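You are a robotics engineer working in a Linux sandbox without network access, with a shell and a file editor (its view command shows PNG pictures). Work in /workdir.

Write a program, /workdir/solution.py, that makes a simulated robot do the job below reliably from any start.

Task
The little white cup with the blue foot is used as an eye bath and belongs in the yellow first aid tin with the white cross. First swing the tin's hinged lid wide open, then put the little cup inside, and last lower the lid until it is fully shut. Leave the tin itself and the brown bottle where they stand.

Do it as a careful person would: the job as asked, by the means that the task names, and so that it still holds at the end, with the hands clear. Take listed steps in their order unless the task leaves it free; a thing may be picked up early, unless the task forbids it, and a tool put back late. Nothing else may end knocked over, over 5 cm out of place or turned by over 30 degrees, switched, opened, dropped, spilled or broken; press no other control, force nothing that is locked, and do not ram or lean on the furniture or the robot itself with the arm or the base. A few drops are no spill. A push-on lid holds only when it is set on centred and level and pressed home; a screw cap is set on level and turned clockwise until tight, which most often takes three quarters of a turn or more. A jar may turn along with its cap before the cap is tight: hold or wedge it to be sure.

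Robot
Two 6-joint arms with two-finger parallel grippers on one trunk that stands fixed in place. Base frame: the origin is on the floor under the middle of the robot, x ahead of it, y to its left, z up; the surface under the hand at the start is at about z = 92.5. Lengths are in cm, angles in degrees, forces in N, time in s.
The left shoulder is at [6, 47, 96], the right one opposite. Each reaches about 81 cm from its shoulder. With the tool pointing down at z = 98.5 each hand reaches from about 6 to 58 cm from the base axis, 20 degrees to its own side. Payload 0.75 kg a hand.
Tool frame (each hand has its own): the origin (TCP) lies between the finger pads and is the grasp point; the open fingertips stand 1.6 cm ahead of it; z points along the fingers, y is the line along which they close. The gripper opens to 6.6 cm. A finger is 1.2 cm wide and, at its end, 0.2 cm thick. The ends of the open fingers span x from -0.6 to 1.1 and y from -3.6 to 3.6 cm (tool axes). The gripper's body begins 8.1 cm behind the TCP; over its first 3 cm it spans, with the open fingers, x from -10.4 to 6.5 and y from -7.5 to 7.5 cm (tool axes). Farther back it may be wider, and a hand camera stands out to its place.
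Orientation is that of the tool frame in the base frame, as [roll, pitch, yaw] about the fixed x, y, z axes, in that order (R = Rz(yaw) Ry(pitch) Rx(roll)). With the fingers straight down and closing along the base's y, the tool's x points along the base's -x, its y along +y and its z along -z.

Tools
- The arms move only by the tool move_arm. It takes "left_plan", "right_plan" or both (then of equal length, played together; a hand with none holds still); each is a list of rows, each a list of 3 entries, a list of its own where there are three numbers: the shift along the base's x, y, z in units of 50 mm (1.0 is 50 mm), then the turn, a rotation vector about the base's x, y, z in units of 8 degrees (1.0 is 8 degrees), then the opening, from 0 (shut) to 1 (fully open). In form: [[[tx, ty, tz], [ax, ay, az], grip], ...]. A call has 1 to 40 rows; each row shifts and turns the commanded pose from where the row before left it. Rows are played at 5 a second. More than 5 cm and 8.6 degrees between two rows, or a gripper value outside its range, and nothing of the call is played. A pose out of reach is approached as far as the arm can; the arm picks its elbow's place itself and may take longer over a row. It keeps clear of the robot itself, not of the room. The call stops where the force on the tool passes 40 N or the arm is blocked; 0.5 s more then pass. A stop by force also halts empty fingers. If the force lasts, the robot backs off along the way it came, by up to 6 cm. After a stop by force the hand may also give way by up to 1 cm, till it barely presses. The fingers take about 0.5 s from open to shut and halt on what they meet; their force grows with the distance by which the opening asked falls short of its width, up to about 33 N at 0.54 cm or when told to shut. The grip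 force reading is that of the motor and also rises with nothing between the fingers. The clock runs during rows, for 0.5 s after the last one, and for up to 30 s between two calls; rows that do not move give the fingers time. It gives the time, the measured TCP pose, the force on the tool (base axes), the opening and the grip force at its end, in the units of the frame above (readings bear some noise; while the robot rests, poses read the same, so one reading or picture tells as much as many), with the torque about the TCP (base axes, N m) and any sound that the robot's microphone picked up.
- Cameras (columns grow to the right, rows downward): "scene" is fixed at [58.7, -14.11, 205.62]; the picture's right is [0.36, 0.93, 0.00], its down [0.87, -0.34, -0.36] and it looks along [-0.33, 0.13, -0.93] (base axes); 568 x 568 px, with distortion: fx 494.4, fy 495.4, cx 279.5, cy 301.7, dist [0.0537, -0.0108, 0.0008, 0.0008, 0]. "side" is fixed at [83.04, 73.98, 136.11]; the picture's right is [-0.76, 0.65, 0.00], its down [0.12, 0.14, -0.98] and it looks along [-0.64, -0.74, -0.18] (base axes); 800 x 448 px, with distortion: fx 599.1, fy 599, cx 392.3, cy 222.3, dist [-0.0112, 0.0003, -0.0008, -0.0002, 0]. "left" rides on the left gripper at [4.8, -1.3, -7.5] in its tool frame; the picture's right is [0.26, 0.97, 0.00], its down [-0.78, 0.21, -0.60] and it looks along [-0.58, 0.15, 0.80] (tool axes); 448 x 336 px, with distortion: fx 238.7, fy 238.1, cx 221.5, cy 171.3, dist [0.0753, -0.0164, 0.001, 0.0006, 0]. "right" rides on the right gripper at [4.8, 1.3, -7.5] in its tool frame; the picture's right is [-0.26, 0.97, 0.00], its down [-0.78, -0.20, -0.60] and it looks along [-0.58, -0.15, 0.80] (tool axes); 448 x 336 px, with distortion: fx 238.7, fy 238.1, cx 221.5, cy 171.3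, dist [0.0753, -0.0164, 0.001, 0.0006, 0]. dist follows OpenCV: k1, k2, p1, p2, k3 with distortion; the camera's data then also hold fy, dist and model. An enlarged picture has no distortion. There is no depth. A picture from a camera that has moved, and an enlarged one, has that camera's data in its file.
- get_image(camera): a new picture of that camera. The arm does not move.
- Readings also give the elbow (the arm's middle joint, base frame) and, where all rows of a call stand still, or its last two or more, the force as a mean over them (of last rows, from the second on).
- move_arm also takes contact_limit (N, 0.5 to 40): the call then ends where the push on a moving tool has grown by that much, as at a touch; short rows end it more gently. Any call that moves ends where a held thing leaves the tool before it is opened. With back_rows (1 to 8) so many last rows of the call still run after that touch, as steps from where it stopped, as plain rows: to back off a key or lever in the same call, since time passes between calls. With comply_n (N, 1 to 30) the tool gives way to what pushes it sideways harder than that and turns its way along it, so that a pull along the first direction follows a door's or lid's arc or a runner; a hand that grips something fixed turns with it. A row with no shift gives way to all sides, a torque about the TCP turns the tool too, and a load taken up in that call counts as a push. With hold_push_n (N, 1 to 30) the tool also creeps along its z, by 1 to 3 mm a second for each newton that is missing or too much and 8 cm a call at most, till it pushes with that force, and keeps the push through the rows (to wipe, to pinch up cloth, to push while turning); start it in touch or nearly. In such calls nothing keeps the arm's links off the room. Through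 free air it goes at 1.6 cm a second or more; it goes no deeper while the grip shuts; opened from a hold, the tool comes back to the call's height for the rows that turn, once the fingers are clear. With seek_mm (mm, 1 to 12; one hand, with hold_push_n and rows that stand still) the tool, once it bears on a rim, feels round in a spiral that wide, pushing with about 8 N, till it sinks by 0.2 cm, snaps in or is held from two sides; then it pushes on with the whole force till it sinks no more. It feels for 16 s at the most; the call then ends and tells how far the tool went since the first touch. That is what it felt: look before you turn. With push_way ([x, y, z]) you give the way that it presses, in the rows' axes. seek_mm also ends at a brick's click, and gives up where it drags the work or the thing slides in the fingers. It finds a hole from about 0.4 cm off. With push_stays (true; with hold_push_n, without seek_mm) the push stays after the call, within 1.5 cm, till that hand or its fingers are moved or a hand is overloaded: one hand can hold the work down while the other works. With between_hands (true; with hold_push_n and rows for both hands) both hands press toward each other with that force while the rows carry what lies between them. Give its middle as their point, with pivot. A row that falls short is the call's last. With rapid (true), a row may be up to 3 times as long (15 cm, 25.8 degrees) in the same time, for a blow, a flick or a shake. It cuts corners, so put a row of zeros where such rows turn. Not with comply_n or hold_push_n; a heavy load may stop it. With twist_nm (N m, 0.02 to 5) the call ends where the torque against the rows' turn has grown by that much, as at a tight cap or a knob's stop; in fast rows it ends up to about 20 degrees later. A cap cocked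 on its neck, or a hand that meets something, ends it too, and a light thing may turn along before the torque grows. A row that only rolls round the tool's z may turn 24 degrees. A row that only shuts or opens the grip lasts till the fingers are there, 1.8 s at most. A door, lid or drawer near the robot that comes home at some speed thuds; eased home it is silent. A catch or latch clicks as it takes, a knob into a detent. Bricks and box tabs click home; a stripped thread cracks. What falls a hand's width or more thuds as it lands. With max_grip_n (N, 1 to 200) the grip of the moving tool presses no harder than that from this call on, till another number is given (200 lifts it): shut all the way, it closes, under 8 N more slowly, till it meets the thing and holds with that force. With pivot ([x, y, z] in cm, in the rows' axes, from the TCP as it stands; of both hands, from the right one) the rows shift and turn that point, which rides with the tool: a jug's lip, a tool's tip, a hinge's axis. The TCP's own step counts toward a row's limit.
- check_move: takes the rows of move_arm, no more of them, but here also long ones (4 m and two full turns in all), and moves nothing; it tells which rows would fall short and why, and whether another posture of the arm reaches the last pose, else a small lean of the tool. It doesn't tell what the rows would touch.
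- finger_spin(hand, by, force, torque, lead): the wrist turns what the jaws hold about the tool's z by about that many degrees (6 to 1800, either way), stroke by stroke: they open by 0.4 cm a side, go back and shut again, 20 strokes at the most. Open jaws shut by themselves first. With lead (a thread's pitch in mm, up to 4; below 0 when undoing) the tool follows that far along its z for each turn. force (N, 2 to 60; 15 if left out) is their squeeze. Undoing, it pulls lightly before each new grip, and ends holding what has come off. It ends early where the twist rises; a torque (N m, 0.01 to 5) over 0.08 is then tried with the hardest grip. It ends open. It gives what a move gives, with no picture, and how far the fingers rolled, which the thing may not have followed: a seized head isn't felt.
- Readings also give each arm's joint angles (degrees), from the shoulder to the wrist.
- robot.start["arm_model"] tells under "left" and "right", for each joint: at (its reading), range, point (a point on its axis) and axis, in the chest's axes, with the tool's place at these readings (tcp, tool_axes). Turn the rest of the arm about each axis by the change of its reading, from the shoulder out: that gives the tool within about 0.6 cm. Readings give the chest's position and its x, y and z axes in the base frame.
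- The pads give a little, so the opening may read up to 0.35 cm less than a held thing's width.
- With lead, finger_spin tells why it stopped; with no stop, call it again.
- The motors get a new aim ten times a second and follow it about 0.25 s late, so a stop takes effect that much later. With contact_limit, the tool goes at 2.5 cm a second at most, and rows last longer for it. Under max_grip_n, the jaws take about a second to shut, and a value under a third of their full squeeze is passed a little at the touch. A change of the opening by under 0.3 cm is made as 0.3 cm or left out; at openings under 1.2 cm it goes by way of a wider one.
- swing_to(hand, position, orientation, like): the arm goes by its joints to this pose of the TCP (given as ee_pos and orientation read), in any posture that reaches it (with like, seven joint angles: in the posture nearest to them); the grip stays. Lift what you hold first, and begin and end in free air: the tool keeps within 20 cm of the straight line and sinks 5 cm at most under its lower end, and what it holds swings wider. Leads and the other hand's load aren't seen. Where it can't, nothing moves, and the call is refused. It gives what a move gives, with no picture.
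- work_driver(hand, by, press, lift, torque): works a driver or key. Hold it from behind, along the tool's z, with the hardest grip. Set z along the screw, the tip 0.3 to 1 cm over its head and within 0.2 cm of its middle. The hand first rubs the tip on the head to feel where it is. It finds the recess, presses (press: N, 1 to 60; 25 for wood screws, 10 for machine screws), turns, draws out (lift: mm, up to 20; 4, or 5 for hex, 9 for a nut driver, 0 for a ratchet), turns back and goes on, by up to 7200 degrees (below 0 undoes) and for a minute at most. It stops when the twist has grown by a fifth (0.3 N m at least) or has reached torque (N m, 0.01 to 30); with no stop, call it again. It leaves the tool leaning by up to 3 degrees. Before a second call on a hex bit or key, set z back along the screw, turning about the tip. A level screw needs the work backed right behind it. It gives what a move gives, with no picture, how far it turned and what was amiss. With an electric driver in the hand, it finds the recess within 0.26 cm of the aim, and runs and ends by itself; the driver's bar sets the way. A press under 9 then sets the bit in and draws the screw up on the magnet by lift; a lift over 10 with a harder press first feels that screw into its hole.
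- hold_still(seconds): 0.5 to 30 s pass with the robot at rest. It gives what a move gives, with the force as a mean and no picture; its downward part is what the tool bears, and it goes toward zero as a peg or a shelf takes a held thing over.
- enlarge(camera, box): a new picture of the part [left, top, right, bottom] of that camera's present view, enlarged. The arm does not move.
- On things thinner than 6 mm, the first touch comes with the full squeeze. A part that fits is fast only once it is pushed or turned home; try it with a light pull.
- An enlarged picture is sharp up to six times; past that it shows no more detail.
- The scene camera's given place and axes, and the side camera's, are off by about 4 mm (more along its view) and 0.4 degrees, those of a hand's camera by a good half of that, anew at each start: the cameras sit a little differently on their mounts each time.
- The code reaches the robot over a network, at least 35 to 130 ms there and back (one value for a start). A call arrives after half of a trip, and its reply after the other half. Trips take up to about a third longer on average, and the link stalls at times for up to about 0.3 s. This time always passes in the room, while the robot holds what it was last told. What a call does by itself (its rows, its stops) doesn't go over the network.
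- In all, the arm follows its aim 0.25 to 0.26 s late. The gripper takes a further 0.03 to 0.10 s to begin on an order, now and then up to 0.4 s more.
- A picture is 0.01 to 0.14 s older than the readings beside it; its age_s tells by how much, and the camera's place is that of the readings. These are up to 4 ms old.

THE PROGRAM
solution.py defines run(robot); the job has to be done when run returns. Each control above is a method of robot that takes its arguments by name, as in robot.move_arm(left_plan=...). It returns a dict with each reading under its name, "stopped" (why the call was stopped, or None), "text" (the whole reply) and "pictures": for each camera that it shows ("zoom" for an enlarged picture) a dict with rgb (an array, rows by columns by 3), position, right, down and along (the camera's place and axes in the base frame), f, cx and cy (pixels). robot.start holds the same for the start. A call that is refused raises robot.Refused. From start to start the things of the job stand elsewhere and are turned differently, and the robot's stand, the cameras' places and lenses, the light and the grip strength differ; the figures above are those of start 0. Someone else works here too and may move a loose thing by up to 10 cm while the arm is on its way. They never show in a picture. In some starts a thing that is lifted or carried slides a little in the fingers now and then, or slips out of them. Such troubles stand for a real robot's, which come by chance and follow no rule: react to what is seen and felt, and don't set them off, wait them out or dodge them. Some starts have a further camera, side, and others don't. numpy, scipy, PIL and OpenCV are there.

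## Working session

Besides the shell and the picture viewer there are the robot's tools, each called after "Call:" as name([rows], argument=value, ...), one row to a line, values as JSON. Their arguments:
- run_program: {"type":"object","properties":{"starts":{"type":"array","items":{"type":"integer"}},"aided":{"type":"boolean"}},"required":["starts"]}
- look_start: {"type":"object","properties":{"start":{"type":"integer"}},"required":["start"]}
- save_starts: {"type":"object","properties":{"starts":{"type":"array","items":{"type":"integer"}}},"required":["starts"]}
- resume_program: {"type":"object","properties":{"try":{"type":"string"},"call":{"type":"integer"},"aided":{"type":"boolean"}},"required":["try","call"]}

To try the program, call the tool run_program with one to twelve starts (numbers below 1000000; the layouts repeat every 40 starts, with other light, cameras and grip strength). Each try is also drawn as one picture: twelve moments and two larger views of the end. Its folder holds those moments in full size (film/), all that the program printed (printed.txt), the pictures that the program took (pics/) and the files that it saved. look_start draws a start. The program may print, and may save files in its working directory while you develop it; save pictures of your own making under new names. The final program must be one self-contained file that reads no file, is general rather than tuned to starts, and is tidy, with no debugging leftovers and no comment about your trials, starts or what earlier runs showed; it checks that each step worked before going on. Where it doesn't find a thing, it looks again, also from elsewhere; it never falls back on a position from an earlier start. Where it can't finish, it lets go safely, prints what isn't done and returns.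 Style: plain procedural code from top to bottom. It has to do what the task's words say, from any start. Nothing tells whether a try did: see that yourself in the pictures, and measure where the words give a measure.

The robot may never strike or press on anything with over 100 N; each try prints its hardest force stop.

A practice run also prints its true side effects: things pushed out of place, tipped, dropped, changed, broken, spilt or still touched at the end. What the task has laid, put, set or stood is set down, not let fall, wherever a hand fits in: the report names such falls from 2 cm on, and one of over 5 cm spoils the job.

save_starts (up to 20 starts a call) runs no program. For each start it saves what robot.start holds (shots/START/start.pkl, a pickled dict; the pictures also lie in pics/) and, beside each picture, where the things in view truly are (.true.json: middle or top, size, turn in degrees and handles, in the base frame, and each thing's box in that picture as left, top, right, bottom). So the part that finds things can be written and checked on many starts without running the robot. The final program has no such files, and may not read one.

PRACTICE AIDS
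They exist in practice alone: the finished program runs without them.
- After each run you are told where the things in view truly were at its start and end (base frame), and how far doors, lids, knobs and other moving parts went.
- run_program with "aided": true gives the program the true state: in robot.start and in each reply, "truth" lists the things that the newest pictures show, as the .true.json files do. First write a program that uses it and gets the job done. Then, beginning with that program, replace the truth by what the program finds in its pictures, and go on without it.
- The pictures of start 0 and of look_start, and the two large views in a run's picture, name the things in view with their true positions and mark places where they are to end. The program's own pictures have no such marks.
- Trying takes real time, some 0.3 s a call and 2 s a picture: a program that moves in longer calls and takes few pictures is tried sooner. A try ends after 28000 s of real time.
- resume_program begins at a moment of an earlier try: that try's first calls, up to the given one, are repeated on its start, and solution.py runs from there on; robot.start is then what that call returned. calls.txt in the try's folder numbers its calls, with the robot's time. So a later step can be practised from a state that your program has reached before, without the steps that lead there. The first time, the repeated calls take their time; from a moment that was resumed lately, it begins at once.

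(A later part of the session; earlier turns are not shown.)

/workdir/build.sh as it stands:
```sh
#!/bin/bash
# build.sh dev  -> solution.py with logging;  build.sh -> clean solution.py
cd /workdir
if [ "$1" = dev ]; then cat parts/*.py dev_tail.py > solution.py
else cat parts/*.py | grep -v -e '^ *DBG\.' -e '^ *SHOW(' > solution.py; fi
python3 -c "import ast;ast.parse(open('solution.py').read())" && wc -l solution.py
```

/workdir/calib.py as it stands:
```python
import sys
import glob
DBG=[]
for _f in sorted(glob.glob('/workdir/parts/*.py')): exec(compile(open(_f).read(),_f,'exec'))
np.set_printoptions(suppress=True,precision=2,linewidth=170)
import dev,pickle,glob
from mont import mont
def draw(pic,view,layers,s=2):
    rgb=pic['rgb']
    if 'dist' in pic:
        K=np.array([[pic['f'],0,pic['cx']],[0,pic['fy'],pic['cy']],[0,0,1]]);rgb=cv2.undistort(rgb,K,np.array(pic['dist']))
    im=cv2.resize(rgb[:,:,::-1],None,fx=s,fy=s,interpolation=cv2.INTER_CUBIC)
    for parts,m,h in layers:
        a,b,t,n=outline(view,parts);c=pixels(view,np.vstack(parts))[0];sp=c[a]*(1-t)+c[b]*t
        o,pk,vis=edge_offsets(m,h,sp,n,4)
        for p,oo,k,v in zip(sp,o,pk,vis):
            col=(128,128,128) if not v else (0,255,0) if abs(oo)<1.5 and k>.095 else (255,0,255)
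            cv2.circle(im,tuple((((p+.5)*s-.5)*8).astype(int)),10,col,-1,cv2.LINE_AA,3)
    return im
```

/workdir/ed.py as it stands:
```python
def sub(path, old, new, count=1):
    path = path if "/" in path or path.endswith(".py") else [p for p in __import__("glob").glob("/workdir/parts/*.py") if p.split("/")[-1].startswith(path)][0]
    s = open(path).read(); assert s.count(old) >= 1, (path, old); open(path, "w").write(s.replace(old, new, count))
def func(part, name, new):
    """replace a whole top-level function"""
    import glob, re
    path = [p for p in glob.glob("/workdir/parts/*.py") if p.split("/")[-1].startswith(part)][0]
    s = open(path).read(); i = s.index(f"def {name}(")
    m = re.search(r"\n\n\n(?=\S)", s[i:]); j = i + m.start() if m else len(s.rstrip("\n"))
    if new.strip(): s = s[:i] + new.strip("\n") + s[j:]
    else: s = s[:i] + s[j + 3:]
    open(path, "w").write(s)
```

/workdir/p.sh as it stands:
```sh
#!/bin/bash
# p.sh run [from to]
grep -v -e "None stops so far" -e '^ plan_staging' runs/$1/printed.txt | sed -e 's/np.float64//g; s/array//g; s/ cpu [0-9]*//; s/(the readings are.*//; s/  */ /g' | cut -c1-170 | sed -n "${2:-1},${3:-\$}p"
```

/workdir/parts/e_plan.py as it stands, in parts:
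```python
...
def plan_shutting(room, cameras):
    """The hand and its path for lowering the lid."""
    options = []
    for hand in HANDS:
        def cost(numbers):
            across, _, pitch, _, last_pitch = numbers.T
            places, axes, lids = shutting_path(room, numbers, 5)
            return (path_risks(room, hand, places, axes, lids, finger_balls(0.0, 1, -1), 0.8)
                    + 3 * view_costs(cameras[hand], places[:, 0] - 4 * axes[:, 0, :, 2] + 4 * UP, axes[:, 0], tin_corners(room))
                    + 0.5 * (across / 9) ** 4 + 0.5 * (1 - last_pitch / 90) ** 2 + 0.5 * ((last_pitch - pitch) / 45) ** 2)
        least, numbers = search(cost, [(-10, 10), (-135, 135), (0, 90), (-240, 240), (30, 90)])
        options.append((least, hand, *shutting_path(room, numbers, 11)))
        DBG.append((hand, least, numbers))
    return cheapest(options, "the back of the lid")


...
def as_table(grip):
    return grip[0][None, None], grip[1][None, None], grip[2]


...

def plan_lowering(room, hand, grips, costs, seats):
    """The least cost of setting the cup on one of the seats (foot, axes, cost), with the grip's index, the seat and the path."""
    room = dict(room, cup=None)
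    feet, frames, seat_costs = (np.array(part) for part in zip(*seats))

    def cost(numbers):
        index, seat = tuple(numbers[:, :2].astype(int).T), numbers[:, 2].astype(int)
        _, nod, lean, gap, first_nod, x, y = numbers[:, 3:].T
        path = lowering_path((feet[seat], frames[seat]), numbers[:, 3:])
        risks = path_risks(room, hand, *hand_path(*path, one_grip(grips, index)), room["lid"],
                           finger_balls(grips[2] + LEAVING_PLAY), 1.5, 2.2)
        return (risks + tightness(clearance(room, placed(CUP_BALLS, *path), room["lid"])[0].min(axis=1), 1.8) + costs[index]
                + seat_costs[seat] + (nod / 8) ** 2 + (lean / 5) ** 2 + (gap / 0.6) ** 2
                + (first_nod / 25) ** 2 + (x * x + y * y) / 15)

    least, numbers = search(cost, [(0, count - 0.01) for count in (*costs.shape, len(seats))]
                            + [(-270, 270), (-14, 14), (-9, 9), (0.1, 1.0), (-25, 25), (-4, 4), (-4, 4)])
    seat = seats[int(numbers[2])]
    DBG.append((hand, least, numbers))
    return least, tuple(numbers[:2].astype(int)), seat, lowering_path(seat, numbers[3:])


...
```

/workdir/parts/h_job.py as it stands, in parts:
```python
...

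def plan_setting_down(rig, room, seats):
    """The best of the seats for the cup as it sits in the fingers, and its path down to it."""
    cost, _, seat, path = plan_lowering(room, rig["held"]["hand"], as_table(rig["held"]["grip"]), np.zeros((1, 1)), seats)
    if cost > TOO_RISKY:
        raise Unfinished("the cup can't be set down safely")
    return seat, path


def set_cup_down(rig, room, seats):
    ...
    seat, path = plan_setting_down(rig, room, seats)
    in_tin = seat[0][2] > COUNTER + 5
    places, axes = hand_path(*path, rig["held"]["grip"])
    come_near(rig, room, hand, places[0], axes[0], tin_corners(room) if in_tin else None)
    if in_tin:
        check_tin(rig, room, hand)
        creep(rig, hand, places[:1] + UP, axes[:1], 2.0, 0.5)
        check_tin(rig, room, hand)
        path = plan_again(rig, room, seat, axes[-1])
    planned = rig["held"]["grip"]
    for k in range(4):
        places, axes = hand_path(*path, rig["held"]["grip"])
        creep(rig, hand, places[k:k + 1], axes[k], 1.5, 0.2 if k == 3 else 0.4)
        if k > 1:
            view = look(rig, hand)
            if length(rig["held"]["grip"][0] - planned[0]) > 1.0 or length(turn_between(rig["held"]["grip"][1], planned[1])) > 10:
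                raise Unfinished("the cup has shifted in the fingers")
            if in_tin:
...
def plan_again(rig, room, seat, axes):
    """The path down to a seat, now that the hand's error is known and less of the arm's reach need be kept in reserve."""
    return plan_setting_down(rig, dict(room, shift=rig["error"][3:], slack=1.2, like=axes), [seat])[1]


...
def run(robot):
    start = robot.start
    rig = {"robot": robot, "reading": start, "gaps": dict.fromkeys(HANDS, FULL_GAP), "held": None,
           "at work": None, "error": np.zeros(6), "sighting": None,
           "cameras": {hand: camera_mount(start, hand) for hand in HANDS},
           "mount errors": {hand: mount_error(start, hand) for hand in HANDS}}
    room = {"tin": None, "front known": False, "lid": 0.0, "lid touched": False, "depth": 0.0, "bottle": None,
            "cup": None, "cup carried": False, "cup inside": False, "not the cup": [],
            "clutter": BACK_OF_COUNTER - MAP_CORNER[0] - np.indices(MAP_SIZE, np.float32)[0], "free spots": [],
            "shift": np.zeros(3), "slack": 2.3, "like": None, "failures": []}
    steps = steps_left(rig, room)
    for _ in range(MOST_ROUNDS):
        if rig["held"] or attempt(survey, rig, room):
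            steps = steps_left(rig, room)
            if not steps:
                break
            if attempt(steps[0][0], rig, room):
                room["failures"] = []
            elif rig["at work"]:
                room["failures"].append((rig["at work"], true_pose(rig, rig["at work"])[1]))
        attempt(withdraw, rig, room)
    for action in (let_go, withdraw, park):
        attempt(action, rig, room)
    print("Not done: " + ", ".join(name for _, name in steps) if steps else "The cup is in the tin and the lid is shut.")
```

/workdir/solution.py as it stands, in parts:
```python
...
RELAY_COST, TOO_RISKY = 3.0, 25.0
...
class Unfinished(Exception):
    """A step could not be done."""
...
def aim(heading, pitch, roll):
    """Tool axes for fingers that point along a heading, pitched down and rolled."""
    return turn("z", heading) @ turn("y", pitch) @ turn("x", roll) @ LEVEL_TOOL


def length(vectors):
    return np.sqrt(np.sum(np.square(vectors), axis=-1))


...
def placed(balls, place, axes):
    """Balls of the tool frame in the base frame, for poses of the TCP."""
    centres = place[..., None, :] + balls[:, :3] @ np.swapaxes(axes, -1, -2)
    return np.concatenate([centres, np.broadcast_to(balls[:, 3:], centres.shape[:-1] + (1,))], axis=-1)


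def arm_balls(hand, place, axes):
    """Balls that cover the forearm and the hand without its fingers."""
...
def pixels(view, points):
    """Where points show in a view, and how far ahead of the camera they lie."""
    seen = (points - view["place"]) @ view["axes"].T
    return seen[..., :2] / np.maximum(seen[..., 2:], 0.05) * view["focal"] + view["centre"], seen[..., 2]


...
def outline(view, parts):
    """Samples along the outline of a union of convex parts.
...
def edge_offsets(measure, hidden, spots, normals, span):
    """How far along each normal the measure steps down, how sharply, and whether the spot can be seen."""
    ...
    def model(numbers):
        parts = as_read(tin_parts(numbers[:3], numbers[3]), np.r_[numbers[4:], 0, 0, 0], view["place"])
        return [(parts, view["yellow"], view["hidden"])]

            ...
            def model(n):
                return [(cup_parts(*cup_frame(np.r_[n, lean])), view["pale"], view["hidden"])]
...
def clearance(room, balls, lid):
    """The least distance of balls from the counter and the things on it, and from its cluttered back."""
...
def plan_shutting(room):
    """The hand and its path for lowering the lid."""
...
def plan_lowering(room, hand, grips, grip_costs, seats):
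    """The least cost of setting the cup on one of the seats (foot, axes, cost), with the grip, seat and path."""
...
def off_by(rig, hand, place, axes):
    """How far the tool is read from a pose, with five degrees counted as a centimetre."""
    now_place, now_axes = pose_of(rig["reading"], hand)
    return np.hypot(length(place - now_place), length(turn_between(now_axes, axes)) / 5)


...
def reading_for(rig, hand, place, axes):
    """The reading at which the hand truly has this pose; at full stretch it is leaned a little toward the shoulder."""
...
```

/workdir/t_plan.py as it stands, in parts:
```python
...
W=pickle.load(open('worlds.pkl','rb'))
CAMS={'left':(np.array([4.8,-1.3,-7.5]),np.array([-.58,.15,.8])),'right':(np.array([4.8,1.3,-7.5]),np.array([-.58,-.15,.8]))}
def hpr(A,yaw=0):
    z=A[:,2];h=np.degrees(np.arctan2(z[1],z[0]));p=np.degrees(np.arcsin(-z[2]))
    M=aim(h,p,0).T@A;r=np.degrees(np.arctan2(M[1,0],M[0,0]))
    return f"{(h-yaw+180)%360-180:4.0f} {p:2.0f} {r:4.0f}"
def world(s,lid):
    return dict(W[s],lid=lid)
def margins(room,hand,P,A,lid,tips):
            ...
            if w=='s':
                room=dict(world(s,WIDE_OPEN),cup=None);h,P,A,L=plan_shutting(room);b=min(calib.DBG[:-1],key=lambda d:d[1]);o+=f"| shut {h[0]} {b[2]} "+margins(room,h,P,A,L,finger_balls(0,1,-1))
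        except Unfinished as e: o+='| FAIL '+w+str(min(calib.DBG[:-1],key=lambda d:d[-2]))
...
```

```bash
cd /workdir; python3 - <<'EOF'
from ed import *
sub("e", "def plan_lowering(room, hand, grips, costs, seats):", "def plan_lowering(room, hand, grips, costs, seats, spins=(-270, 270)):")
sub("e", "+ [(-270, 270), (-14, 14)", "+ [spins, (-14, 14)")
func("h", "plan_again", "")
func("h", "plan_setting_down", '''
def plan_setting_down(rig, room, seats, *spins):
    """The best of the seats for the cup as it sits in the fingers, and its path down to it."""
    cost, _, seat, path = plan_lowering(room, rig["held"]["hand"], as_table(rig["held"]["grip"]), np.zeros((1, 1)), seats, *spins)
    if cost > TOO_RISKY:
        raise Unfinished("the cup can't be set down safely")
    return seat, path
''')
sub("h", """        path = plan_again(rig, room, seat, axes[-1])
""", """        # With the hand's error known, less of the arm's reach has to be kept in reserve.
        spin = np.degrees(np.arctan2(path[1][-1, 1, 0], path[1][-1, 0, 0]))
        _, path = plan_setting_down(rig, dict(room, shift=rig["error"][3:], slack=1.2), [seat], (spin - 12, spin + 12))
""")
sub("h", ' "like": None,', '')
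sub("t_plan.py", "return dict(W[s],lid=lid)", "return dict(W[s],lid=lid,shift=np.zeros(3),slack=2.3,failures=[])")
sub("t_plan.py", "plan_shutting(room)", "plan_shutting(room,CAMS)")
sub("t_plan.py", "def hpr", "CAMS={h:(m,(a-0.15*d)/np.linalg.norm(a-0.15*d)) for (h,(m,a)),d in zip(CAMS.items(),(np.array([-.78,.21,-.6]),np.array([-.78,-.2,-.6])))}\ndef hpr")
EOF
cat > dev_tail.py <<'EOF'


# ======================= development logging (not in the final program)
import builtins, functools, pickle, traceback, time as _time
np.set_printoptions(suppress=True, precision=2, linewidth=200)
_LINES, _BRIEF = [], []
def print(*a):
    text = " ".join(map(str, a)); _LINES.append(text)
    if text.startswith(("Trouble", "Not done", "The cup", "Traceback", "PUT", "END")): _BRIEF.append(text[-600:] if text[0:2] == "Tr" else text)
class _Dbg(list):
    def append(self, x):
        list.append(self, x)
        if isinstance(x, tuple) and x[0] in ("inside", "heights"): print("   ", *x)
DBG = _Dbg()
LOG = {"n": 0, "truth": {}, "moves": [], "fits": [], "calls": 0, "last": None, "all": []}
_make_view = make_view
def make_view(picture):
    view = _make_view(picture); view["pic"] = picture
    return view
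def SHOW(view, model, numbers, share, count, cov, name):
    pic = view["pic"]; rgb = pic["rgb"]
    if pic.get("dist") is not None:
        rgb = cv2.undistort(rgb, np.array([[pic["f"], 0, pic["cx"]], [0, pic["fy"], pic["cy"]], [0, 0, 1]]), np.array(pic["dist"]))
    im = np.ascontiguousarray(rgb[:, :, ::-1]); per = []
    for parts, m, h in model(numbers):
        a, b, t, n = outline(view, parts); c = pixels(view, np.vstack(parts))[0]; sp = c[a] * (1 - t) + c[b] * t
        o, pk, vis = edge_offsets(m, h, sp, n, 4)
        per.append(f"{np.sum(vis & (abs(o) < 1.5) & (pk > .095))}/{vis.sum()}")
        for p, oo, k, v in zip(sp, o, pk, vis):
            if np.abs(p).max() < 2000:
                col = (128, 128, 128) if not v else (0, 255, 0) if abs(oo) < 1.5 and k > .095 else (255, 0, 255)
                cv2.circle(im, tuple((p * 8).astype(int).tolist()), 8, col, -1, cv2.LINE_AA, 3)
    LOG["n"] += 1
    cv2.imwrite(f"fit{LOG['n']:02d}_{name}.jpg", im)
    print(f"  FIT {LOG['n']} {name} {np.asarray(numbers)} share {share:.2f} {' '.join(per)} sd {np.sqrt(np.diag(cov)).round(1)} #{LOG['calls']}")
class _Robot:
    def __init__(self, robot): self.r = robot; self.start = robot.start; self.Refused = robot.Refused; LOG["last"] = {k: v for k, v in robot.start.items() if k not in ("pictures", "truth")}
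    def __getattr__(self, name):
        def call(**kw):
            LOG["calls"] += 1
            out = getattr(self.r, name)(**kw)
            LOG["all"] = out.get("truth") or []
            for t in LOG["all"]:
                key = t["name"]
                if "lid" in key: val, tol = (t["now"],), [20 if 16 < t["now"] < 85 else 1.5]
                elif key == "egg cup": val, tol = (*t["centre"], t.get("tilt") or 0), [2.5, 2.5, 2.5, 8]
                elif key in ("first aid tin", "medicine bottle"): val, tol = (*t["centre"], t.get("tilt") or 0, t["yaw"] if "tin" in key else 0), [.25, .25, .15, .9, 1.5]
                else: continue
                old = LOG["truth"].get(key)
                if old is None or (np.abs(np.subtract(old, val)) > (tol if name == "move_arm" and "creep" in _STACK else 0.05)).any():
                    if not (key == "egg cup" and name != "move_arm" and "set_cup_down" in _STACK): print("    TRUE", key, val, f"#{LOG['calls']}")
                    LOG["truth"][key] = val
            if name == "move_arm":
                LOG["last"] = {k: v for k, v in out.items() if k not in ("pictures", "truth")}
                LOG["moves"].append((kw, dict(LOG["last"], truth=out.get("truth"), call=LOG["calls"])))
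                extra = [l for l in out["text"].split("\n") if l and not l.startswith(("time", "left_", "right_", "chest", "left joints allow", "right joints allow", "stops so far"))]
                if extra or out["stopped"]: print("    NOTE", out["time"], out["stopped"], " / ".join(extra)[:300], f"#{LOG['calls']}")
                LOG["time"] = out.get("time")
            if name in ("get_image", "enlarge"):
                LOG["fits"].append(dict({k: v for k, v in out.items() if k != "text"}, reading=LOG["last"], call=LOG["calls"], state=LOG.get("state", lambda: None)()))
            return out
        return call
def _on_roll():
    cup = [t for t in LOG["all"] if t["name"] == "egg cup"]; rolls = [t for t in LOG["all"] if t["name"] == "bandage roll"]
    if not cup: return "?"
    c = np.array(cup[0]["centre"]); text = f"cup z {c[2]} tilt {cup[0].get('tilt')}"
    if rolls:
        r = min(rolls, key=lambda t: length(c[:2] - t["centre"][:2])); text += f" off {c[:2] - r['centre'][:2]} roll tilts {[t.get('tilt') for t in rolls]}"
    return text
_STACK = []
def _trace(name):
    f = globals()[name]
    def g(*a, **k):
        n0 = len(LOG["moves"]); d0 = len(DBG); t0 = _time.process_time(); _STACK.append(name)
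        if name in _TOP: LOG["state"] = lambda: pickle.loads(pickle.dumps(({k: v for k, v in a[0].items() if k not in ("robot", "reading")}, {k: v for k, v in a[1].items() if k != "clutter"}, list(_STACK))))
        before = _on_roll() if name == "set_gap" else ""
        try: out = f(*a, **k)
        except Unfinished as e:
            print(f"{name} RAISED {e} t={LOG.get('time')} #{LOG['calls']}", DBG[d0:] if name.startswith("plan") else ""); raise
        finally: _STACK.pop()
        txt = ""
        if name in ("plan_opening", "plan_shutting"): txt = f"cost {DBG[-1]:.1f} {min(DBG[d0:-1], key=lambda d: d[-2])}"
        if name == "plan_look": txt = f"cost {DBG[-1]:.1f} {out[0]} {out[1]} {_hpr(out[2])}"
        if name == "plan_carrying":
            z = out[1][1][:, 2]; LOG["grip"] = f"{out[0]} w{out[1][2]} p{np.degrees(np.arctan2(-z[2], z[0])):.0f} s{np.degrees(np.arcsin(-out[1][1][2, 1])):.0f}"
            txt = f"cost {DBG[-1]:.1f} {LOG['grip']} spin {out[2]} seats {len(out[3])} {out[3][0][0]}"
        if name == "plan_lowering":
            if "plan_carrying" in _STACK: return out
            txt = f"cost {out[0]:.1f} {DBG[-1][2][2:]} foot {out[3][0][-1]}"; LOG["put"] = out[0]
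        if name == "plan_setting_down": return out
        if name == "plan_staging": txt = f"offset {out - a[3]} room {clearance(a[0], np.vstack([placed(a[5], out, a[4]), arm_balls(a[1], out, a[4])]), a[0]['lid'])[0]:.1f}"
        if name == "creep":
            ax = np.broadcast_to(a[3], (len(a[2]), 3, 3))[-1]; off = off_by(a[0], a[1], *reading_for(a[0], a[1], a[2][-1], ax))
            txt = f"off {off:.2f} at {a[2][-1]} {_hpr(ax)}"
            if len(a[2]) == 1 and a[4] < 1.6 and a[5] in (0.4, 0.5) and off < 0.5: return out
        if name == "travel": txt = f"{a[2]} off {off_by(a[0], a[2], a[3], a[4]):.2f} at {a[3]} {_hpr(a[4])}"
        if name == "set_gap":
            txt = f"{out}"
            if "set_cup_down" in _STACK: print(f"PUT {LOG.get('grip')} c{LOG['put']:.1f} {before} -> {_on_roll()}")
        if name == "survey": r = a[1]; txt = f"tin {r['tin']} lid {r['lid']:.1f} cup {r['cup']} inside {r['cup inside']} bottle {r['bottle']} spots {len(r['free spots'])}"
        print(f"{'' if name in _TOP else ' '}{name} t={LOG.get('time')} #{LOG['calls']} +{len(LOG['moves']) - n0} cpu {_time.process_time() - t0:.0f} {txt}")
        return out
    globals()[name] = g
def _hpr(A):
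    z = A[:, 2]; h = np.degrees(np.arctan2(z[1], z[0])); p = np.degrees(np.arcsin(np.clip(-z[2], -1, 1)))
    M = aim(h, p, 0).T @ A
    return f"hpr({h:.0f},{p:.0f},{np.degrees(np.arctan2(M[1, 0], M[0, 0])):.0f})"
_TOP = "survey open_lid pick_cup set_cup_down shut_lid".split()
for _n in list(globals()):
    if _n in _TOP + "creep travel set_gap".split() or _n.startswith("plan_") and _n != "plan_travel": _trace(_n)
_run = run
def run(robot):
    try: _run(_Robot(robot))
    except Exception: print(traceback.format_exc())
    print(f"END t={LOG.get('time')} calls {LOG['calls']} cpu {_time.process_time():.0f}")
    open("log.txt", "w").write("\n".join(_LINES) + "\n"); builtins.print("\n".join(_BRIEF[-12:]))
    pickle.dump({k: LOG[k] for k in ("moves", "fits")}, open("log.pkl", "wb"))
EOF
sed -i 's#runs/$1/printed.txt#runs/$1/log.txt#' p.sh; ./build.sh dev; python3 -m pyflakes solution.py 2>/dev/null | head; export OMP_NUM_THREADS=1; (python3 t_plan.py os $(seq 0 19) > /tmp/c0.txt 2>&1 &) ; timeout 560 python3 t_plan.py os $(seq 20 39) > /tmp/c1.txt 2>&1; sleep 10; cat /tmp/c0.txt /tmp/c1.txt | sed 's/  */ /g; s/ back [0-9.-]*//g'
```

```text
1662 solution.py
 0 tin [34. 10. 17.] | open l 1 [-1.3 30.4 2.5 -8. ] slack 2.3 arm 4.5 tip 1.0 c=0.2 6s | shut l [ 4.8 8.2 36.8 162.9 47. ] slack 3.1 arm 4.0 tip 0.8 c=0.4 3s 
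 1 tin [ 56. 13. -124.] | open l -1 [ -3.9 -24.9 7.9 -0. ] slack 2.2 arm 4.1 tip 0.9 c=0.0 3s | shut l [ -5. -84.1 14.4 -181. 42.2] slack 4.2 arm 3.1 tip 0.8 c=0.7 1s 
 2 tin [ 40. 14. -42.] | open r 1 [ -6.6 -42.8 -1.6 -11.8] slack 2.3 arm 3.2 tip 0.7 c=0.6 5s | shut l [ -5.3 -62.5 39.6 240. 49.7] slack 8.2 arm 3.3 tip 0.8 c=0.4 3s 
 3 tin [ 38. 18. -151.] | open l -1 [ 0.4 -0.1 8. 0. ] slack 3.3 arm 6.5 tip 1.1 c=0.0 5s | shut l [ -3.5 -109.7 12.9 -167. 46.7] slack 2.2 arm 3.0 tip 0.8 c=0.7 2s 
 4 tin [ 42. 6. -59.] | open r 1 [ -5.1 -38.4 0.9 -6.9] slack 2.3 arm 3.4 tip 0.8 c=0.3 5s | shut l [ -5.1 -80.3 38.6 240. 49.1] slack 5.2 arm 3.2 tip 0.8 c=0.4 3s 
 5 tin [43. 6. -7.] | open r 1 [-10.4 -68. 25. 15.6] slack 1.8 arm 2.6 tip 0.7 c=2.9 6s | shut l [ 5.1 4. 37.5 154.3 48.9] slack 4.1 arm 4.1 tip 0.8 c=0.4 3s 
 6 tin [56. 22. 33.] | open l -1 [10.3 59.7 -1.7 9.2] slack 2.0 arm 5.5 tip 0.7 c=1.7 3s | shut l [ 5.4 35.6 40.4 -203.9 48.9] slack 2.8 arm 3.9 tip 0.8 c=0.4 1s 
 7 tin [ 41. 1. -84.] | open r 1 [ -5.7 -16. 1.6 -6.1] slack 2.3 arm 3.2 tip 1.3 c=0.2 6s | shut l [ -5.4 -101. 40.3 240. 48.7] slack 2.3 arm 3.3 tip 0.8 c=0.4 2s 
 8 tin [53. 3. -5.] | open l -1 [11.2 89.2 -5. 14.1] slack 1.4 arm 4.7 tip 0.5 c=5.6 5s | shut l [ 4.5 -21.3 32.6 -190.9 45.1] slack 2.4 arm 4.3 tip 0.8 c=0.5 3s 
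 9 tin [ 52. 7. -71.] | open r 1 [-10.2 -72.5 4.9 0.2] slack 2.1 arm 3.1 tip 0.7 c=1.8 5s | shut l [ -5.3 -69.2 39.3 -131.5 49.3] slack 2.3 arm 3.2 tip 0.8 c=0.4 3s 
10 tin [ 40. 6. -50.] | open r 1 [ -7.4 -41.2 2.2 -9.6] slack 2.3 arm 2.9 tip 0.7 c=0.4 5s | shut l [ -5.4 -69.4 39.7 240. 49.1] slack 7.0 arm 3.3 tip 0.8 c=0.4 3s 
11 tin [ 43. 13. 112.] | open l 1 [-0.2 -0.1 8. 0. ] slack 4.4 arm 6.5 tip 1.1 c=0.0 5s | shut r [ 6.1 76.2 22.8 -180.7 39.9] slack 2.1 arm 3.6 tip 0.7 c=0.9 2s 
12 tin [ 51. 0. -100.] | open r -1 [-2.1 -8.7 8. 0. ] slack 2.3 arm 6.4 tip 1.1 c=0.0 5s | shut l [ -5.5 -66. 26.8 210.3 48.4] slack 2.4 arm 4.2 tip 0.8 c=0.5 3s 
13 tin [40. 4. 35.] | open l -1 [ 5.4 31. 2.7 13.8] slack 2.3 arm 4.5 tip 0.7 c=0.4 4s | shut r [ -5.2 32.6 38.3 -156.7 47.9] slack 2.4 arm 3.8 tip 0.8 c=0.4 3s 
14 tin [59. 13. 27.] | open l -1 [11. 55.6 -0.7 17.5] slack 2.1 arm 5.6 tip 0.7 c=2.0 3s | shut l [ 4.7 0.8 28.6 174.2 43.8] slack 4.3 arm 3.9 tip 0.8 c=0.5 1s 
15 tin [53. 26. 89.] | open l 1 [-0.1 0.2 8. 0. ] slack 5.1 arm 6.5 tip 1.1 c=0.0 3s | shut l [ 7. 41.9 6.4 189.5 43.7] slack 2.3 arm 4.3 tip 0.7 c=1.0 1s 
16 tin [ 34. 17. -22.] | open r 1 [-10.2 -63.9 0.9 -7.2] slack 2.1 arm 2.9 tip 0.6 c=1.6 6s | shut l [ 5.4 -10. 37.3 -207.8 48.9] slack 7.3 arm 4.0 tip 0.8 c=0.4 3s 
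17 tin [ 43. -3. -18.] | open r 1 [ -6.1 -58.2 3.2 -12.3] slack 1.9 arm 1.7 tip 0.3 c=1.5 5s | shut r [ -4.7 -6.4 35.4 194.6 46.9] slack 3.1 arm 4.2 tip 0.9 c=0.4 3s 
18 tin [ 57. 7. -64.] | open r 1 [ -7.9 -41.1 -2.3 -13.3] slack 2.3 arm 3.8 tip 0.8 c=0.8 3s | shut l [ -7.3 -61.2 43.8 -90.5 43.4] slack 2.1 arm 2.6 tip 0.7 c=0.7 2s 
19 tin [ 47. 13. -179.] | open l -1 [ 0.4 -0. 8.1 0. ] slack 8.1 arm 6.5 tip 1.1 c=0.0 6s | shut l [ -10. -96.5 0. -208.1 30. ] slack 1.5 arm 6.3 tip 0.3 c=2.8 2s 
20 tin [ 41. 15. -94.] | open r -1 [-8.4 0. -4.8 0.2] slack 2.2 arm 4.2 tip 1.6 c=0.8 6s | shut l [ -5.4 -110.9 39.9 240. 49.3] slack 2.4 arm 3.3 tip 0.8 c=0.4 3s 
21 tin [ 42. -1. -143.] | open r 1 [-0.5 -3.7 8. 0. ] slack 2.5 arm 6.4 tip 1.1 c=0.0 7s | shut l [ -4.1 -104.2 16.1 191.1 45.5] slack 2.3 arm 3.1 tip 0.8 c=0.6 3s 
22 tin [ 44. -8. -54.] | open r 1 [ -5.5 -40.6 3.3 -10.5] slack 2.3 arm 3.0 tip 0.7 c=0.3 4s | shut r [ -5.1 -14.6 16.4 -183.8 43.1] slack 2.4 arm 3.2 tip 0.8 c=0.6 2s 
23 tin [60. 22. 13.] | open l -1 [11.1 80.7 -4.7 14.6] slack 1.7 arm 4.8 tip 0.6 c=3.9 3s | shut l [ 5.1 16.4 39.2 157.3 49.8] slack 2.5 arm 4.2 tip 0.9 c=0.4 1s 
24 tin [ 53. 24. -173.] | open l -1 [ 0.1 -0.2 8. 0. ] slack 7.1 arm 6.5 tip 1.1 c=0.0 3s | shut l [-10. -84.7 0. 146.5 31.9] slack 0.6 arm 6.4 tip 0.2 c=5.1 1s 
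25 tin [40. 2. 64.] | open l 1 [ 0.9 1.5 8. -0. ] slack 2.6 arm 6.5 tip 1.1 c=0.0 3s | shut r [ 5.6 79.6 37.6 117.8 47.8] slack 2.4 arm 3.1 tip 0.8 c=0.4 3s 
26 tin [ 47. 13. -112.] | open l -1 [ -6. -30.3 4.9 0.8] slack 2.3 arm 4.0 tip 0.9 c=0.2 4s | shut l [ -5.2 -102.9 38.1 -133.4 51.2] slack 2.4 arm 3.3 tip 0.9 c=0.5 2s 
27 tin [ 39. 7. -156.] | open l -1 [-0.1 -0.3 8. 0.1] slack 2.8 arm 6.5 tip 1.1 c=0.0 7s | shut l [ -4.9 -114.1 10. -174. 44.1] slack 2.3 arm 3.2 tip 0.8 c=0.7 3s 
28 tin [ 36. 9. 176.] | open l -1 [ 0.9 0.7 8. -0. ] slack 9.1 arm 6.5 tip 1.1 c=0.0 6s | shut r [ 10. 108.9 6.8 229.1 34.7] slack 2.4 arm 5.0 tip 0.7 c=1.7 2s 
29 tin [ 60. 8. 135.] | open l 1 [ 3.9 -11.7 3.2 2.3] slack 2.2 arm 5.5 tip 1.1 c=0.1 4s | shut r [ 10. 67.6 9.9 173.7 32.3] slack 4.1 arm 4.9 tip 0.4 c=2.4 1s 
30 tin [48. -0. 58.] | open l 1 [ 6. 23.9 8.2 0.5] slack 6.3 arm 5.2 tip 0.9 c=0.0 4s | shut r [ 0.6 34.9 25.3 180.2 42.2] slack 2.4 arm 3.8 tip 0.8 c=0.5 3s 
31 tin [ 53. 13. -100.] | open l 1 [ -7. -45.3 -2.4 -14.8] slack 1.9 arm 3.2 tip 0.6 c=1.0 3s | shut l [ -4.8 -92.6 37.9 224.5 48.9] slack 2.4 arm 3.0 tip 0.8 c=0.5 1s 
32 tin [ 50. 4. 116.] | open l 1 [-0.7 -0.2 8. 0.1] slack 3.1 arm 6.5 tip 1.1 c=0.0 6s | shut r [ 5.4 76.4 14.6 173.2 44. ] slack 2.8 arm 3.4 tip 0.8 c=0.7 2s 
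33 tin [ 54. 2. -32.] | open r 1 [-10.2 -62.4 -1. -8.9] slack 1.9 arm 2.5 tip 0.6 c=1.8 3s | shut r [ -6.5 8.9 13.9 -180.1 41.4] slack 2.2 arm 3.9 tip 0.8 c=0.7 2s 
34 tin [ 50. 6. -92.] | open r -1 [ -7.2 -16.5 9.3 -0.9] slack 2.4 arm 3.0 tip 0.9 c=0.1 5s | shut l [ -5.4 -85.7 38.7 227.9 49.6] slack 2.4 arm 3.1 tip 0.8 c=0.4 2s 
35 tin [50. 4. 21.] | open l -1 [ 8.7 50.7 -4.7 13.7] slack 2.0 arm 4.1 tip 0.6 c=1.3 3s | shut l [ 4.9 1.1 31.8 -191.4 45.5] slack 3.0 arm 4.4 tip 0.8 c=0.5 2s 
36 tin [ 38. -8. 158.] | open r 1 [ 0.1 -0.2 8. 0. ] slack 4.0 arm 6.5 tip 1.1 c=0.0 6s | shut r [ 5.2 111.9 18.2 -152.5 45.9] slack 2.4 arm 2.5 tip 0.7 c=1.0 3s 
37 tin [52. 10. 89.] | open l 1 [-0. -0.6 8. -0. ] slack 2.5 arm 6.5 tip 1.1 c=0.0 3s | shut l [ 10. 12.7 3.1 234.4 31.9] slack 1.5 arm 6.3 tip 0.5 c=2.0 2s 
38 tin [ 49. 2. 144.] | open l -1 [0.9 6.6 8.1 0. ] slack 2.5 arm 6.4 tip 1.1 c=0.0 6s | shut r [ 7.2 97.5 10.4 181.4 42.3] slack 2.4 arm 3.1 tip 0.6 c=1.1 2s 
39 tin [43. -0. 46.] | open l 1 [ 3.5 17.3 7.9 -0. ] slack 2.3 arm 5.8 tip 1.0 c=0.0 3s | shut r [ 5.6 61. 39.8 118.4 47.6] slack 2.3 arm 3.1 tip 0.8 c=0.4 3s 
```

```bash
cd /workdir; python3 - <<'EOF'
from ed import *
sub("e", "(-240, 240), (30, 90)", "(0, 360), (30, 90)")
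EOF
./build.sh dev
```

```text
1662 solution.py
```

Call:
run_program(starts=[1,8,19,33], aided=true)

```text
start 1: the program ran to its end; ended at 499 s after 184 calls; force stops 0; side effects: none; picture: runs/017_start1/film.png
truly, at the start (base frame, cm): first aid tin lid middle [55.6, 12.9, 107.8], turned to -0.0 degrees (shut 0.0, open 100.0); egg cup middle [48.7, -6.2, 95.1], turned 19.0 degrees; first aid tin middle [55.7, 13.0, 99.5], turned -34.0 degrees
truly, at the end (base frame, cm): first aid tin lid middle [60.1, 19.5, 112.0], turned to 99.2 degrees (shut 0.0, open 100.0); egg cup middle [48.7, -6.2, 95.1], turned 19.0 degrees; first aid tin middle [55.8, 13.2, 99.5], turned -35.0 degrees; bandage roll middle [50.0, 17.2, 96.4]
truly, parts that move: first aid tin lid turns from 0 (shut) to 100 (open) degrees: -0 at the start, -0 to 99.2 on the way, 99.2 at the end; toaster lever slides from 0 (shut) to 72 (open) mm: -0 at the start, -0 to -0 on the way, -0 at the end; kitchen light switch turns from 0 (shut) to 90 (open) degrees: 0 at the start, 0 to 0 on the way, 0 at the end
Trouble: the hand camera doesn't show the tin where it was seen
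Trouble: the hand camera doesn't show the tin where it was seen
Trouble: the hand camera doesn't show the tin where it was seen
Trouble: the hand camera doesn't show the tin where it was seen
Trouble: the hand camera doesn't show the tin where it was seen
Trouble: the hand camera doesn't show the tin where it was seen
Trouble: the hand camera doesn't show the tin where it was seen
Trouble: the hand camera doesn't show the tin where it was seen
Trouble: the hand camera doesn't show the tin where it was seen
Trouble: the hand camera doesn't show the tin where it was seen
Not done: opening the lid, putting the cup into the tin, shutting the lid
END t=498.9 calls 184 cpu 131

start 8: the program ran to its end; ended at 348 s after 245 calls; force stops 0; side effects: none; picture: runs/017_start8/film.png
truly, at the start (base frame, cm): first aid tin lid middle [52.9, 3.1, 107.8], turned to -0.0 degrees (shut 0.0, open 100.0); egg cup middle [36.7, -18.9, 95.1], turned -64.0 degrees; first aid tin middle [52.8, 3.1, 99.5], turned 85.0 degrees; medicine bottle middle [57.0, -23.3, 101.0], turned -90.0 degrees
truly, at the end (base frame, cm): first aid tin lid middle [52.3, 3.1, 107.8], turned to -0.0 degrees (shut 0.0, open 100.0); egg cup middle [51.2, -2.7, 102.4], turned 47.0 degrees; first aid tin middle [52.1, 3.2, 99.5], turned 88.0 degrees; medicine bottle middle [57.0, -23.3, 101.0], turned -90.0 degrees
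truly, parts that move: first aid tin lid turns from 0 (shut) to 100 (open) degrees: -0 at the start, -0 to 98.7 on the way, -0 at the end; toaster lever slides from 0 (shut) to 72 (open) mm: -0 at the start, -0 to -0 on the way, -0 at the end
PUT right w0.6 p40 s3 c5.3 cup z 103.1 tilt 15 off [0.  0.3] roll tilts [None, None, None] -> cup z 102.4 tilt 4 off [-0.7  1.1] roll tilts [None, None, None]
The cup is in the tin and the lid is shut.
END t=348.1 calls 245 cpu 74

start 19: the program ran to its end; ended at 452 s after 337 calls; force stops 0; side effects: none; picture: runs/017_start19/film.png
truly, at the start (base frame, cm): first aid tin lid middle [47.0, 12.6, 107.8], turned to -0.0 degrees (shut 0.0, open 100.0); egg cup middle [51.7, -8.9, 95.1], turned 92.0 degrees; first aid tin middle [47.1, 12.6, 99.5], turned -89.0 degrees; medicine bottle middle [57.0, -22.7, 101.0], turned -90.0 degrees
truly, at the end (base frame, cm): first aid tin lid middle [47.1, 12.6, 107.8], turned to -0.0 degrees (shut 0.0, open 100.0); egg cup middle [46.8, 12.9, 102.5], turned 96.0 degrees; first aid tin middle [47.2, 12.6, 99.5], turned -89.0 degrees; bandage roll middle [47.1, 19.6, 96.4]; medicine bottle middle [57.0, -22.7, 101.0], turned -90.0 degrees; bandage roll middle [47.2, 12.6, 96.4]
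truly, parts that move: first aid tin lid turns from 0 (shut) to 100 (open) degrees: -0 at the start, -0 to 98.8 on the way, -0 at the end; toaster lever slides from 0 (shut) to 72 (open) mm: -0 at the start, -0 to -0 on the way, -0 at the end; toaster cancel button slides from 0 (shut) to 2 (open) mm: -0 at the start, -0 to -0 on the way, -0 at the end; toaster browning dial turns from 0 (shut) to 250 (open) degrees: 100 at the start, 100 to 100 on the way, 100 at the end
PUT right w4.7 p115 s-0 c0.3 cup z 95.1 tilt 0 off [-11.2  -1.5] roll tilts [None, None, None] -> cup z 95.1 tilt 0 off [-11.2  -1.6] roll tilts [None, None, None]
PUT left w4.7 p110 s-0 c0.1 cup z 102.6 tilt 3 off [-0.1  0.2] roll tilts [None, None, None] -> cup z 102.5 tilt 1 off [-0.3  0.3] roll tilts [None, None, None]
The cup is in the tin and the lid is shut.
END t=452.1 calls 337 cpu 92

start 33: the program ran to its end; ended at 422 s after 301 calls; force stops 1, the hardest at 40 N; side effects: none; picture: runs/017_start33/film.png
truly, at the start (base frame, cm): first aid tin lid middle [54.5, 2.0, 107.8], turned to -0.0 degrees (shut 0.0, open 100.0); egg cup middle [51.3, -30.8, 95.1], turned 140.0 degrees; first aid tin middle [54.4, 2.1, 99.5], turned 58.0 degrees; medicine bottle middle [63.0, -30.0, 101.0], turned -90.0 degrees
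truly, at the end (base frame, cm): first aid tin lid middle [54.0, 2.2, 107.8], turned to -0.0 degrees (shut 0.0, open 100.0); egg cup middle [50.0, -3.4, 102.5], turned -172.0 degrees; first aid tin middle [53.8, 2.2, 99.5], turned 56.0 degrees; medicine bottle middle [63.0, -30.0, 101.0], turned -90.0 degrees
truly, parts that move: first aid tin lid turns from 0 (shut) to 100 (open) degrees: -0 at the start, -0 to 99 on the way, -0 at the end
Trouble: the hand camera doesn't show the tin where it was seen
Trouble: the right arm was stopped (stopped in row 1 (right hand): the force on the tool passed its limit at 40 N (the readings are from after the stop); the commanded pose is now the measured one)
PUT right w0.6 p45 s3 c2.8 cup z 103.5 tilt 3 off [0.1 0.2] roll tilts [None, None, None] -> cup z 102.5 tilt 1 off [0.1 0.1] roll tilts [None, None, None]
The cup is in the tin and the lid is shut.
END t=422.3 calls 301 cpu 105
```

```bash
cd /workdir; ./p.sh 017_start1 1 60
```

```text
 TRUE first aid tin lid (-0.0,) #1
 TRUE egg cup (48.7, -6.2, 95.1, 0) #1
 TRUE first aid tin (55.7, 13.0, 99.5, 0, -34.0) #1
 FIT 1 find [56.04 12.59 56.74 -0. -0. -0.01 -0. ] share 0.99 146/148 sd [0.2 0.2 0.4 0. 0.1 0.1 0.1] #1
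 plan_look t=None #2 +0 cost 0.0 right [ 47.09 -2.68 116.29] hpr(30,30,-135)
 TRUE medicine bottle (57.0, -13.9, 101.0, 0, 0) #3
 travel t=13.2 #5 +3 right off 0.12 at [ 47.09 -2.68 116.29] hpr(30,30,-135)
 FIT 2 tin [-5.12 -5.13 4.88 0.15 0.03 -0.09 -0. ] share 0.92 106/116 sd [0.6 0.6 0.7 0.5 0.5 0.5 0. ] #6
survey t=13.2 #7 +3 tin [ 56.04 12.59 236.74] lid 0.0 cup [49.34 -6.22 -1.42 0. ] inside False bottle [ 57.53 -14.07] spots 40
 plan_opening t=13.2 #7 +0 cost 0.0 ('left', -1, (0.02286792304426878), ([ -4.16, -26.27, 7.87, 0.16]))
 travel t=31.3 #10 +3 right off 0.44 at [ 30.03 -46.98 115.87] hpr(161,90,162)
 travel t=40.6 #12 +2 left off 0.23 at [ 36.51 10.08 104.14] hpr(30,8,90)
 FIT 3 tin [ 2.63 -1.88 0.08 0.11 1.18 0.21 -0. ] share 0.99 105/105 58/59 sd [0.3 0.5 0.2 0.1 0.2 0.3 0. ] #13
 creep t=48.0 #22 +9 off 0.27 at [ 47.33 7.2 106.62] hpr(30,8,90)
 FIT 4 tin [ 3.16 -1.47 0.81 0.04 1.3 0.2 -0. ] share 0.99 86/88 102/103 sd [0.3 0.3 0.2 0.1 0.1 0.1 0. ] #23
 creep t=51.2 #27 +4 off 0.09 at [ 48.62 8.37 107.49] hpr(30,8,90)
 FIT 5 tin [ 3.37 -1.62 0.9 -0.02 1.37 0.27 -0. ] share 0.98 87/89 86/87 sd [0.2 0.2 0.2 0.1 0.1 0.1 0. ] #28
 TRUE first aid tin lid (1.6,) #37
 TRUE first aid tin lid (5.1,) #38
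 TRUE first aid tin lid (9.9,) #40
 TRUE first aid tin lid (13.6,) #46
 creep t=65.5 #46 +18 off 0.15 at [ 49.28 9.38 112.65] hpr(30,8,90)
 TRUE first aid tin lid (13.7,) #47
 TRUE first aid tin (55.8, 13.2, 99.5, 0, -34.0) #47
 FIT 6 tin [ 3.29 -1.69 1.02 0.01 1.37 0.33 13.62] share 0.88 78/89 0/0 sd [0.4 0.3 0.3 0.2 0.2 0.2 0.5] #47
 TRUE first aid tin lid (40.4,) #62
 TRUE first aid tin lid (64.0,) #66
 TRUE first aid tin lid (85.7,) #70
 TRUE first aid tin lid (93.0,) #71
 TRUE first aid tin lid (98.8,) #72
 TRUE first aid tin lid (98.9,) #73
 TRUE first aid tin (55.8, 13.2, 99.5, 0, -35.0) #73
 FIT 7 find [ 62.23 22.27 235.81 80.02 -0. -0. 0. ] share 0.26 22/84 sd [0.3 0.3 1.4 8. 0.1 0.1 0.1] #73
 creep t=89.3 #78 +5 off 0.10 at [ 51.84 15.68 120.1 ] hpr(30,8,90)
 creep t=91.5 #79 +1 off 0.07 at [ 51.81 15.69 120.15] hpr(31,8,90)
open_lid t=91.5 #79 +67 
 TRUE first aid tin lid (99.2,) #80
 travel t=101.2 #81 +2 left off 0.20 at [ 30.06 46.98 115.83] hpr(162,90,162)
 FIT 8 find [ 59.51 17.69 235.46 -6.69 -0. -0. -0. ] share 0.58 101/173 sd [0.2 0.2 0.4 3.1 0.1 0.1 0.1] #82
 plan_look t=101.2 #82 +0 cost 0.0 right [ 43.26 5.12 110.14] hpr(15,-0,-135)
 travel t=113.7 #85 +3 right off 0.15 at [ 43.26 5.12 110.14] hpr(15,-0,-135)
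 FIT 9 tin [-6.92 -2.95 3.8 -0.24 0.12 0.54 97.63] share 0.36 69/159 8/55 0/0 sd [0.9 0.7 1.1 0.3 0.6 0.6 4.2] #86
survey RAISED the hand camera doesn't show the tin where it was seen t=113.7 #86 
Trouble: the hand camera doesn't show the tin where it was seen
 travel t=131.8 #89 +3 right off 0.28 at [ 30.03 -46.98 115.87] hpr(161,90,162)
 FIT 10 find [ 59.51 17.68 235.47 -6.65 0. -0. -0. ] share 0.58 105/178 sd [0.2 0.2 0.4 3.1 0.1 0.1 0.1] #90
 plan_look t=131.8 #90 +0 cost 0.0 right [ 43.26 5.11 110.14] hpr(15,-0,-135)
 travel t=144.2 #93 +3 right off 0.21 at [ 43.26 5.11 110.14] hpr(15,-0,-135)
 FIT 11 tin [-0.79 -5.09 2.64 -0.93 -1.91 0.7 -6.43] share 0.40 63/143 7/34 0/0 sd [0.8 0.7 1.4 0.5 0.7 0.5 1.9] #94
survey RAISED the hand camera doesn't show the tin where it was seen t=144.2 #94 
Trouble: the hand camera doesn't show the tin where it was seen
 travel t=162.8 #97 +3 right off 0.26 at [ 30.03 -46.98 115.87] hpr(161,90,162)
 FIT 12 find [ 59.51 17.69 235.49 -6.63 -0. -0. -0. ] share 0.60 102/173 sd [0.2 0.2 0.4 3.1 0.1 0.1 0.1] #98
 plan_look t=162.8 #98 +0 cost 0.0 right [ 43.25 5.12 110.14] hpr(15,-0,-135)
 travel t=175.3 #101 +3 right off 0.24 at [ 43.25 5.12 110.14] hpr(15,-0,-135)
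 FIT 13 tin [-7.31 -2.84 4.19 -0.23 0.53 0.25 96.89] share 0.36 70/158 8/54 0/0 sd [0.9 0.7 0.8 0.3 0.5 0.6 4.2] #102
survey RAISED the hand camera doesn't show the tin where it was seen t=175.3 #102 
Trouble: the hand camera doesn't show the tin where it was seen
 travel t=193.6 #105 +3 right off 0.34 at [ 30.03 -46.98 115.87] hpr(161,90,162)
 FIT 14 find [ 59.52 17.68 235.47 -6.67 0. -0. -0. ] share 0.58 106/178 sd [0.2 0.2 0.4 3.1 0.1 0.1 0.1] #106
```

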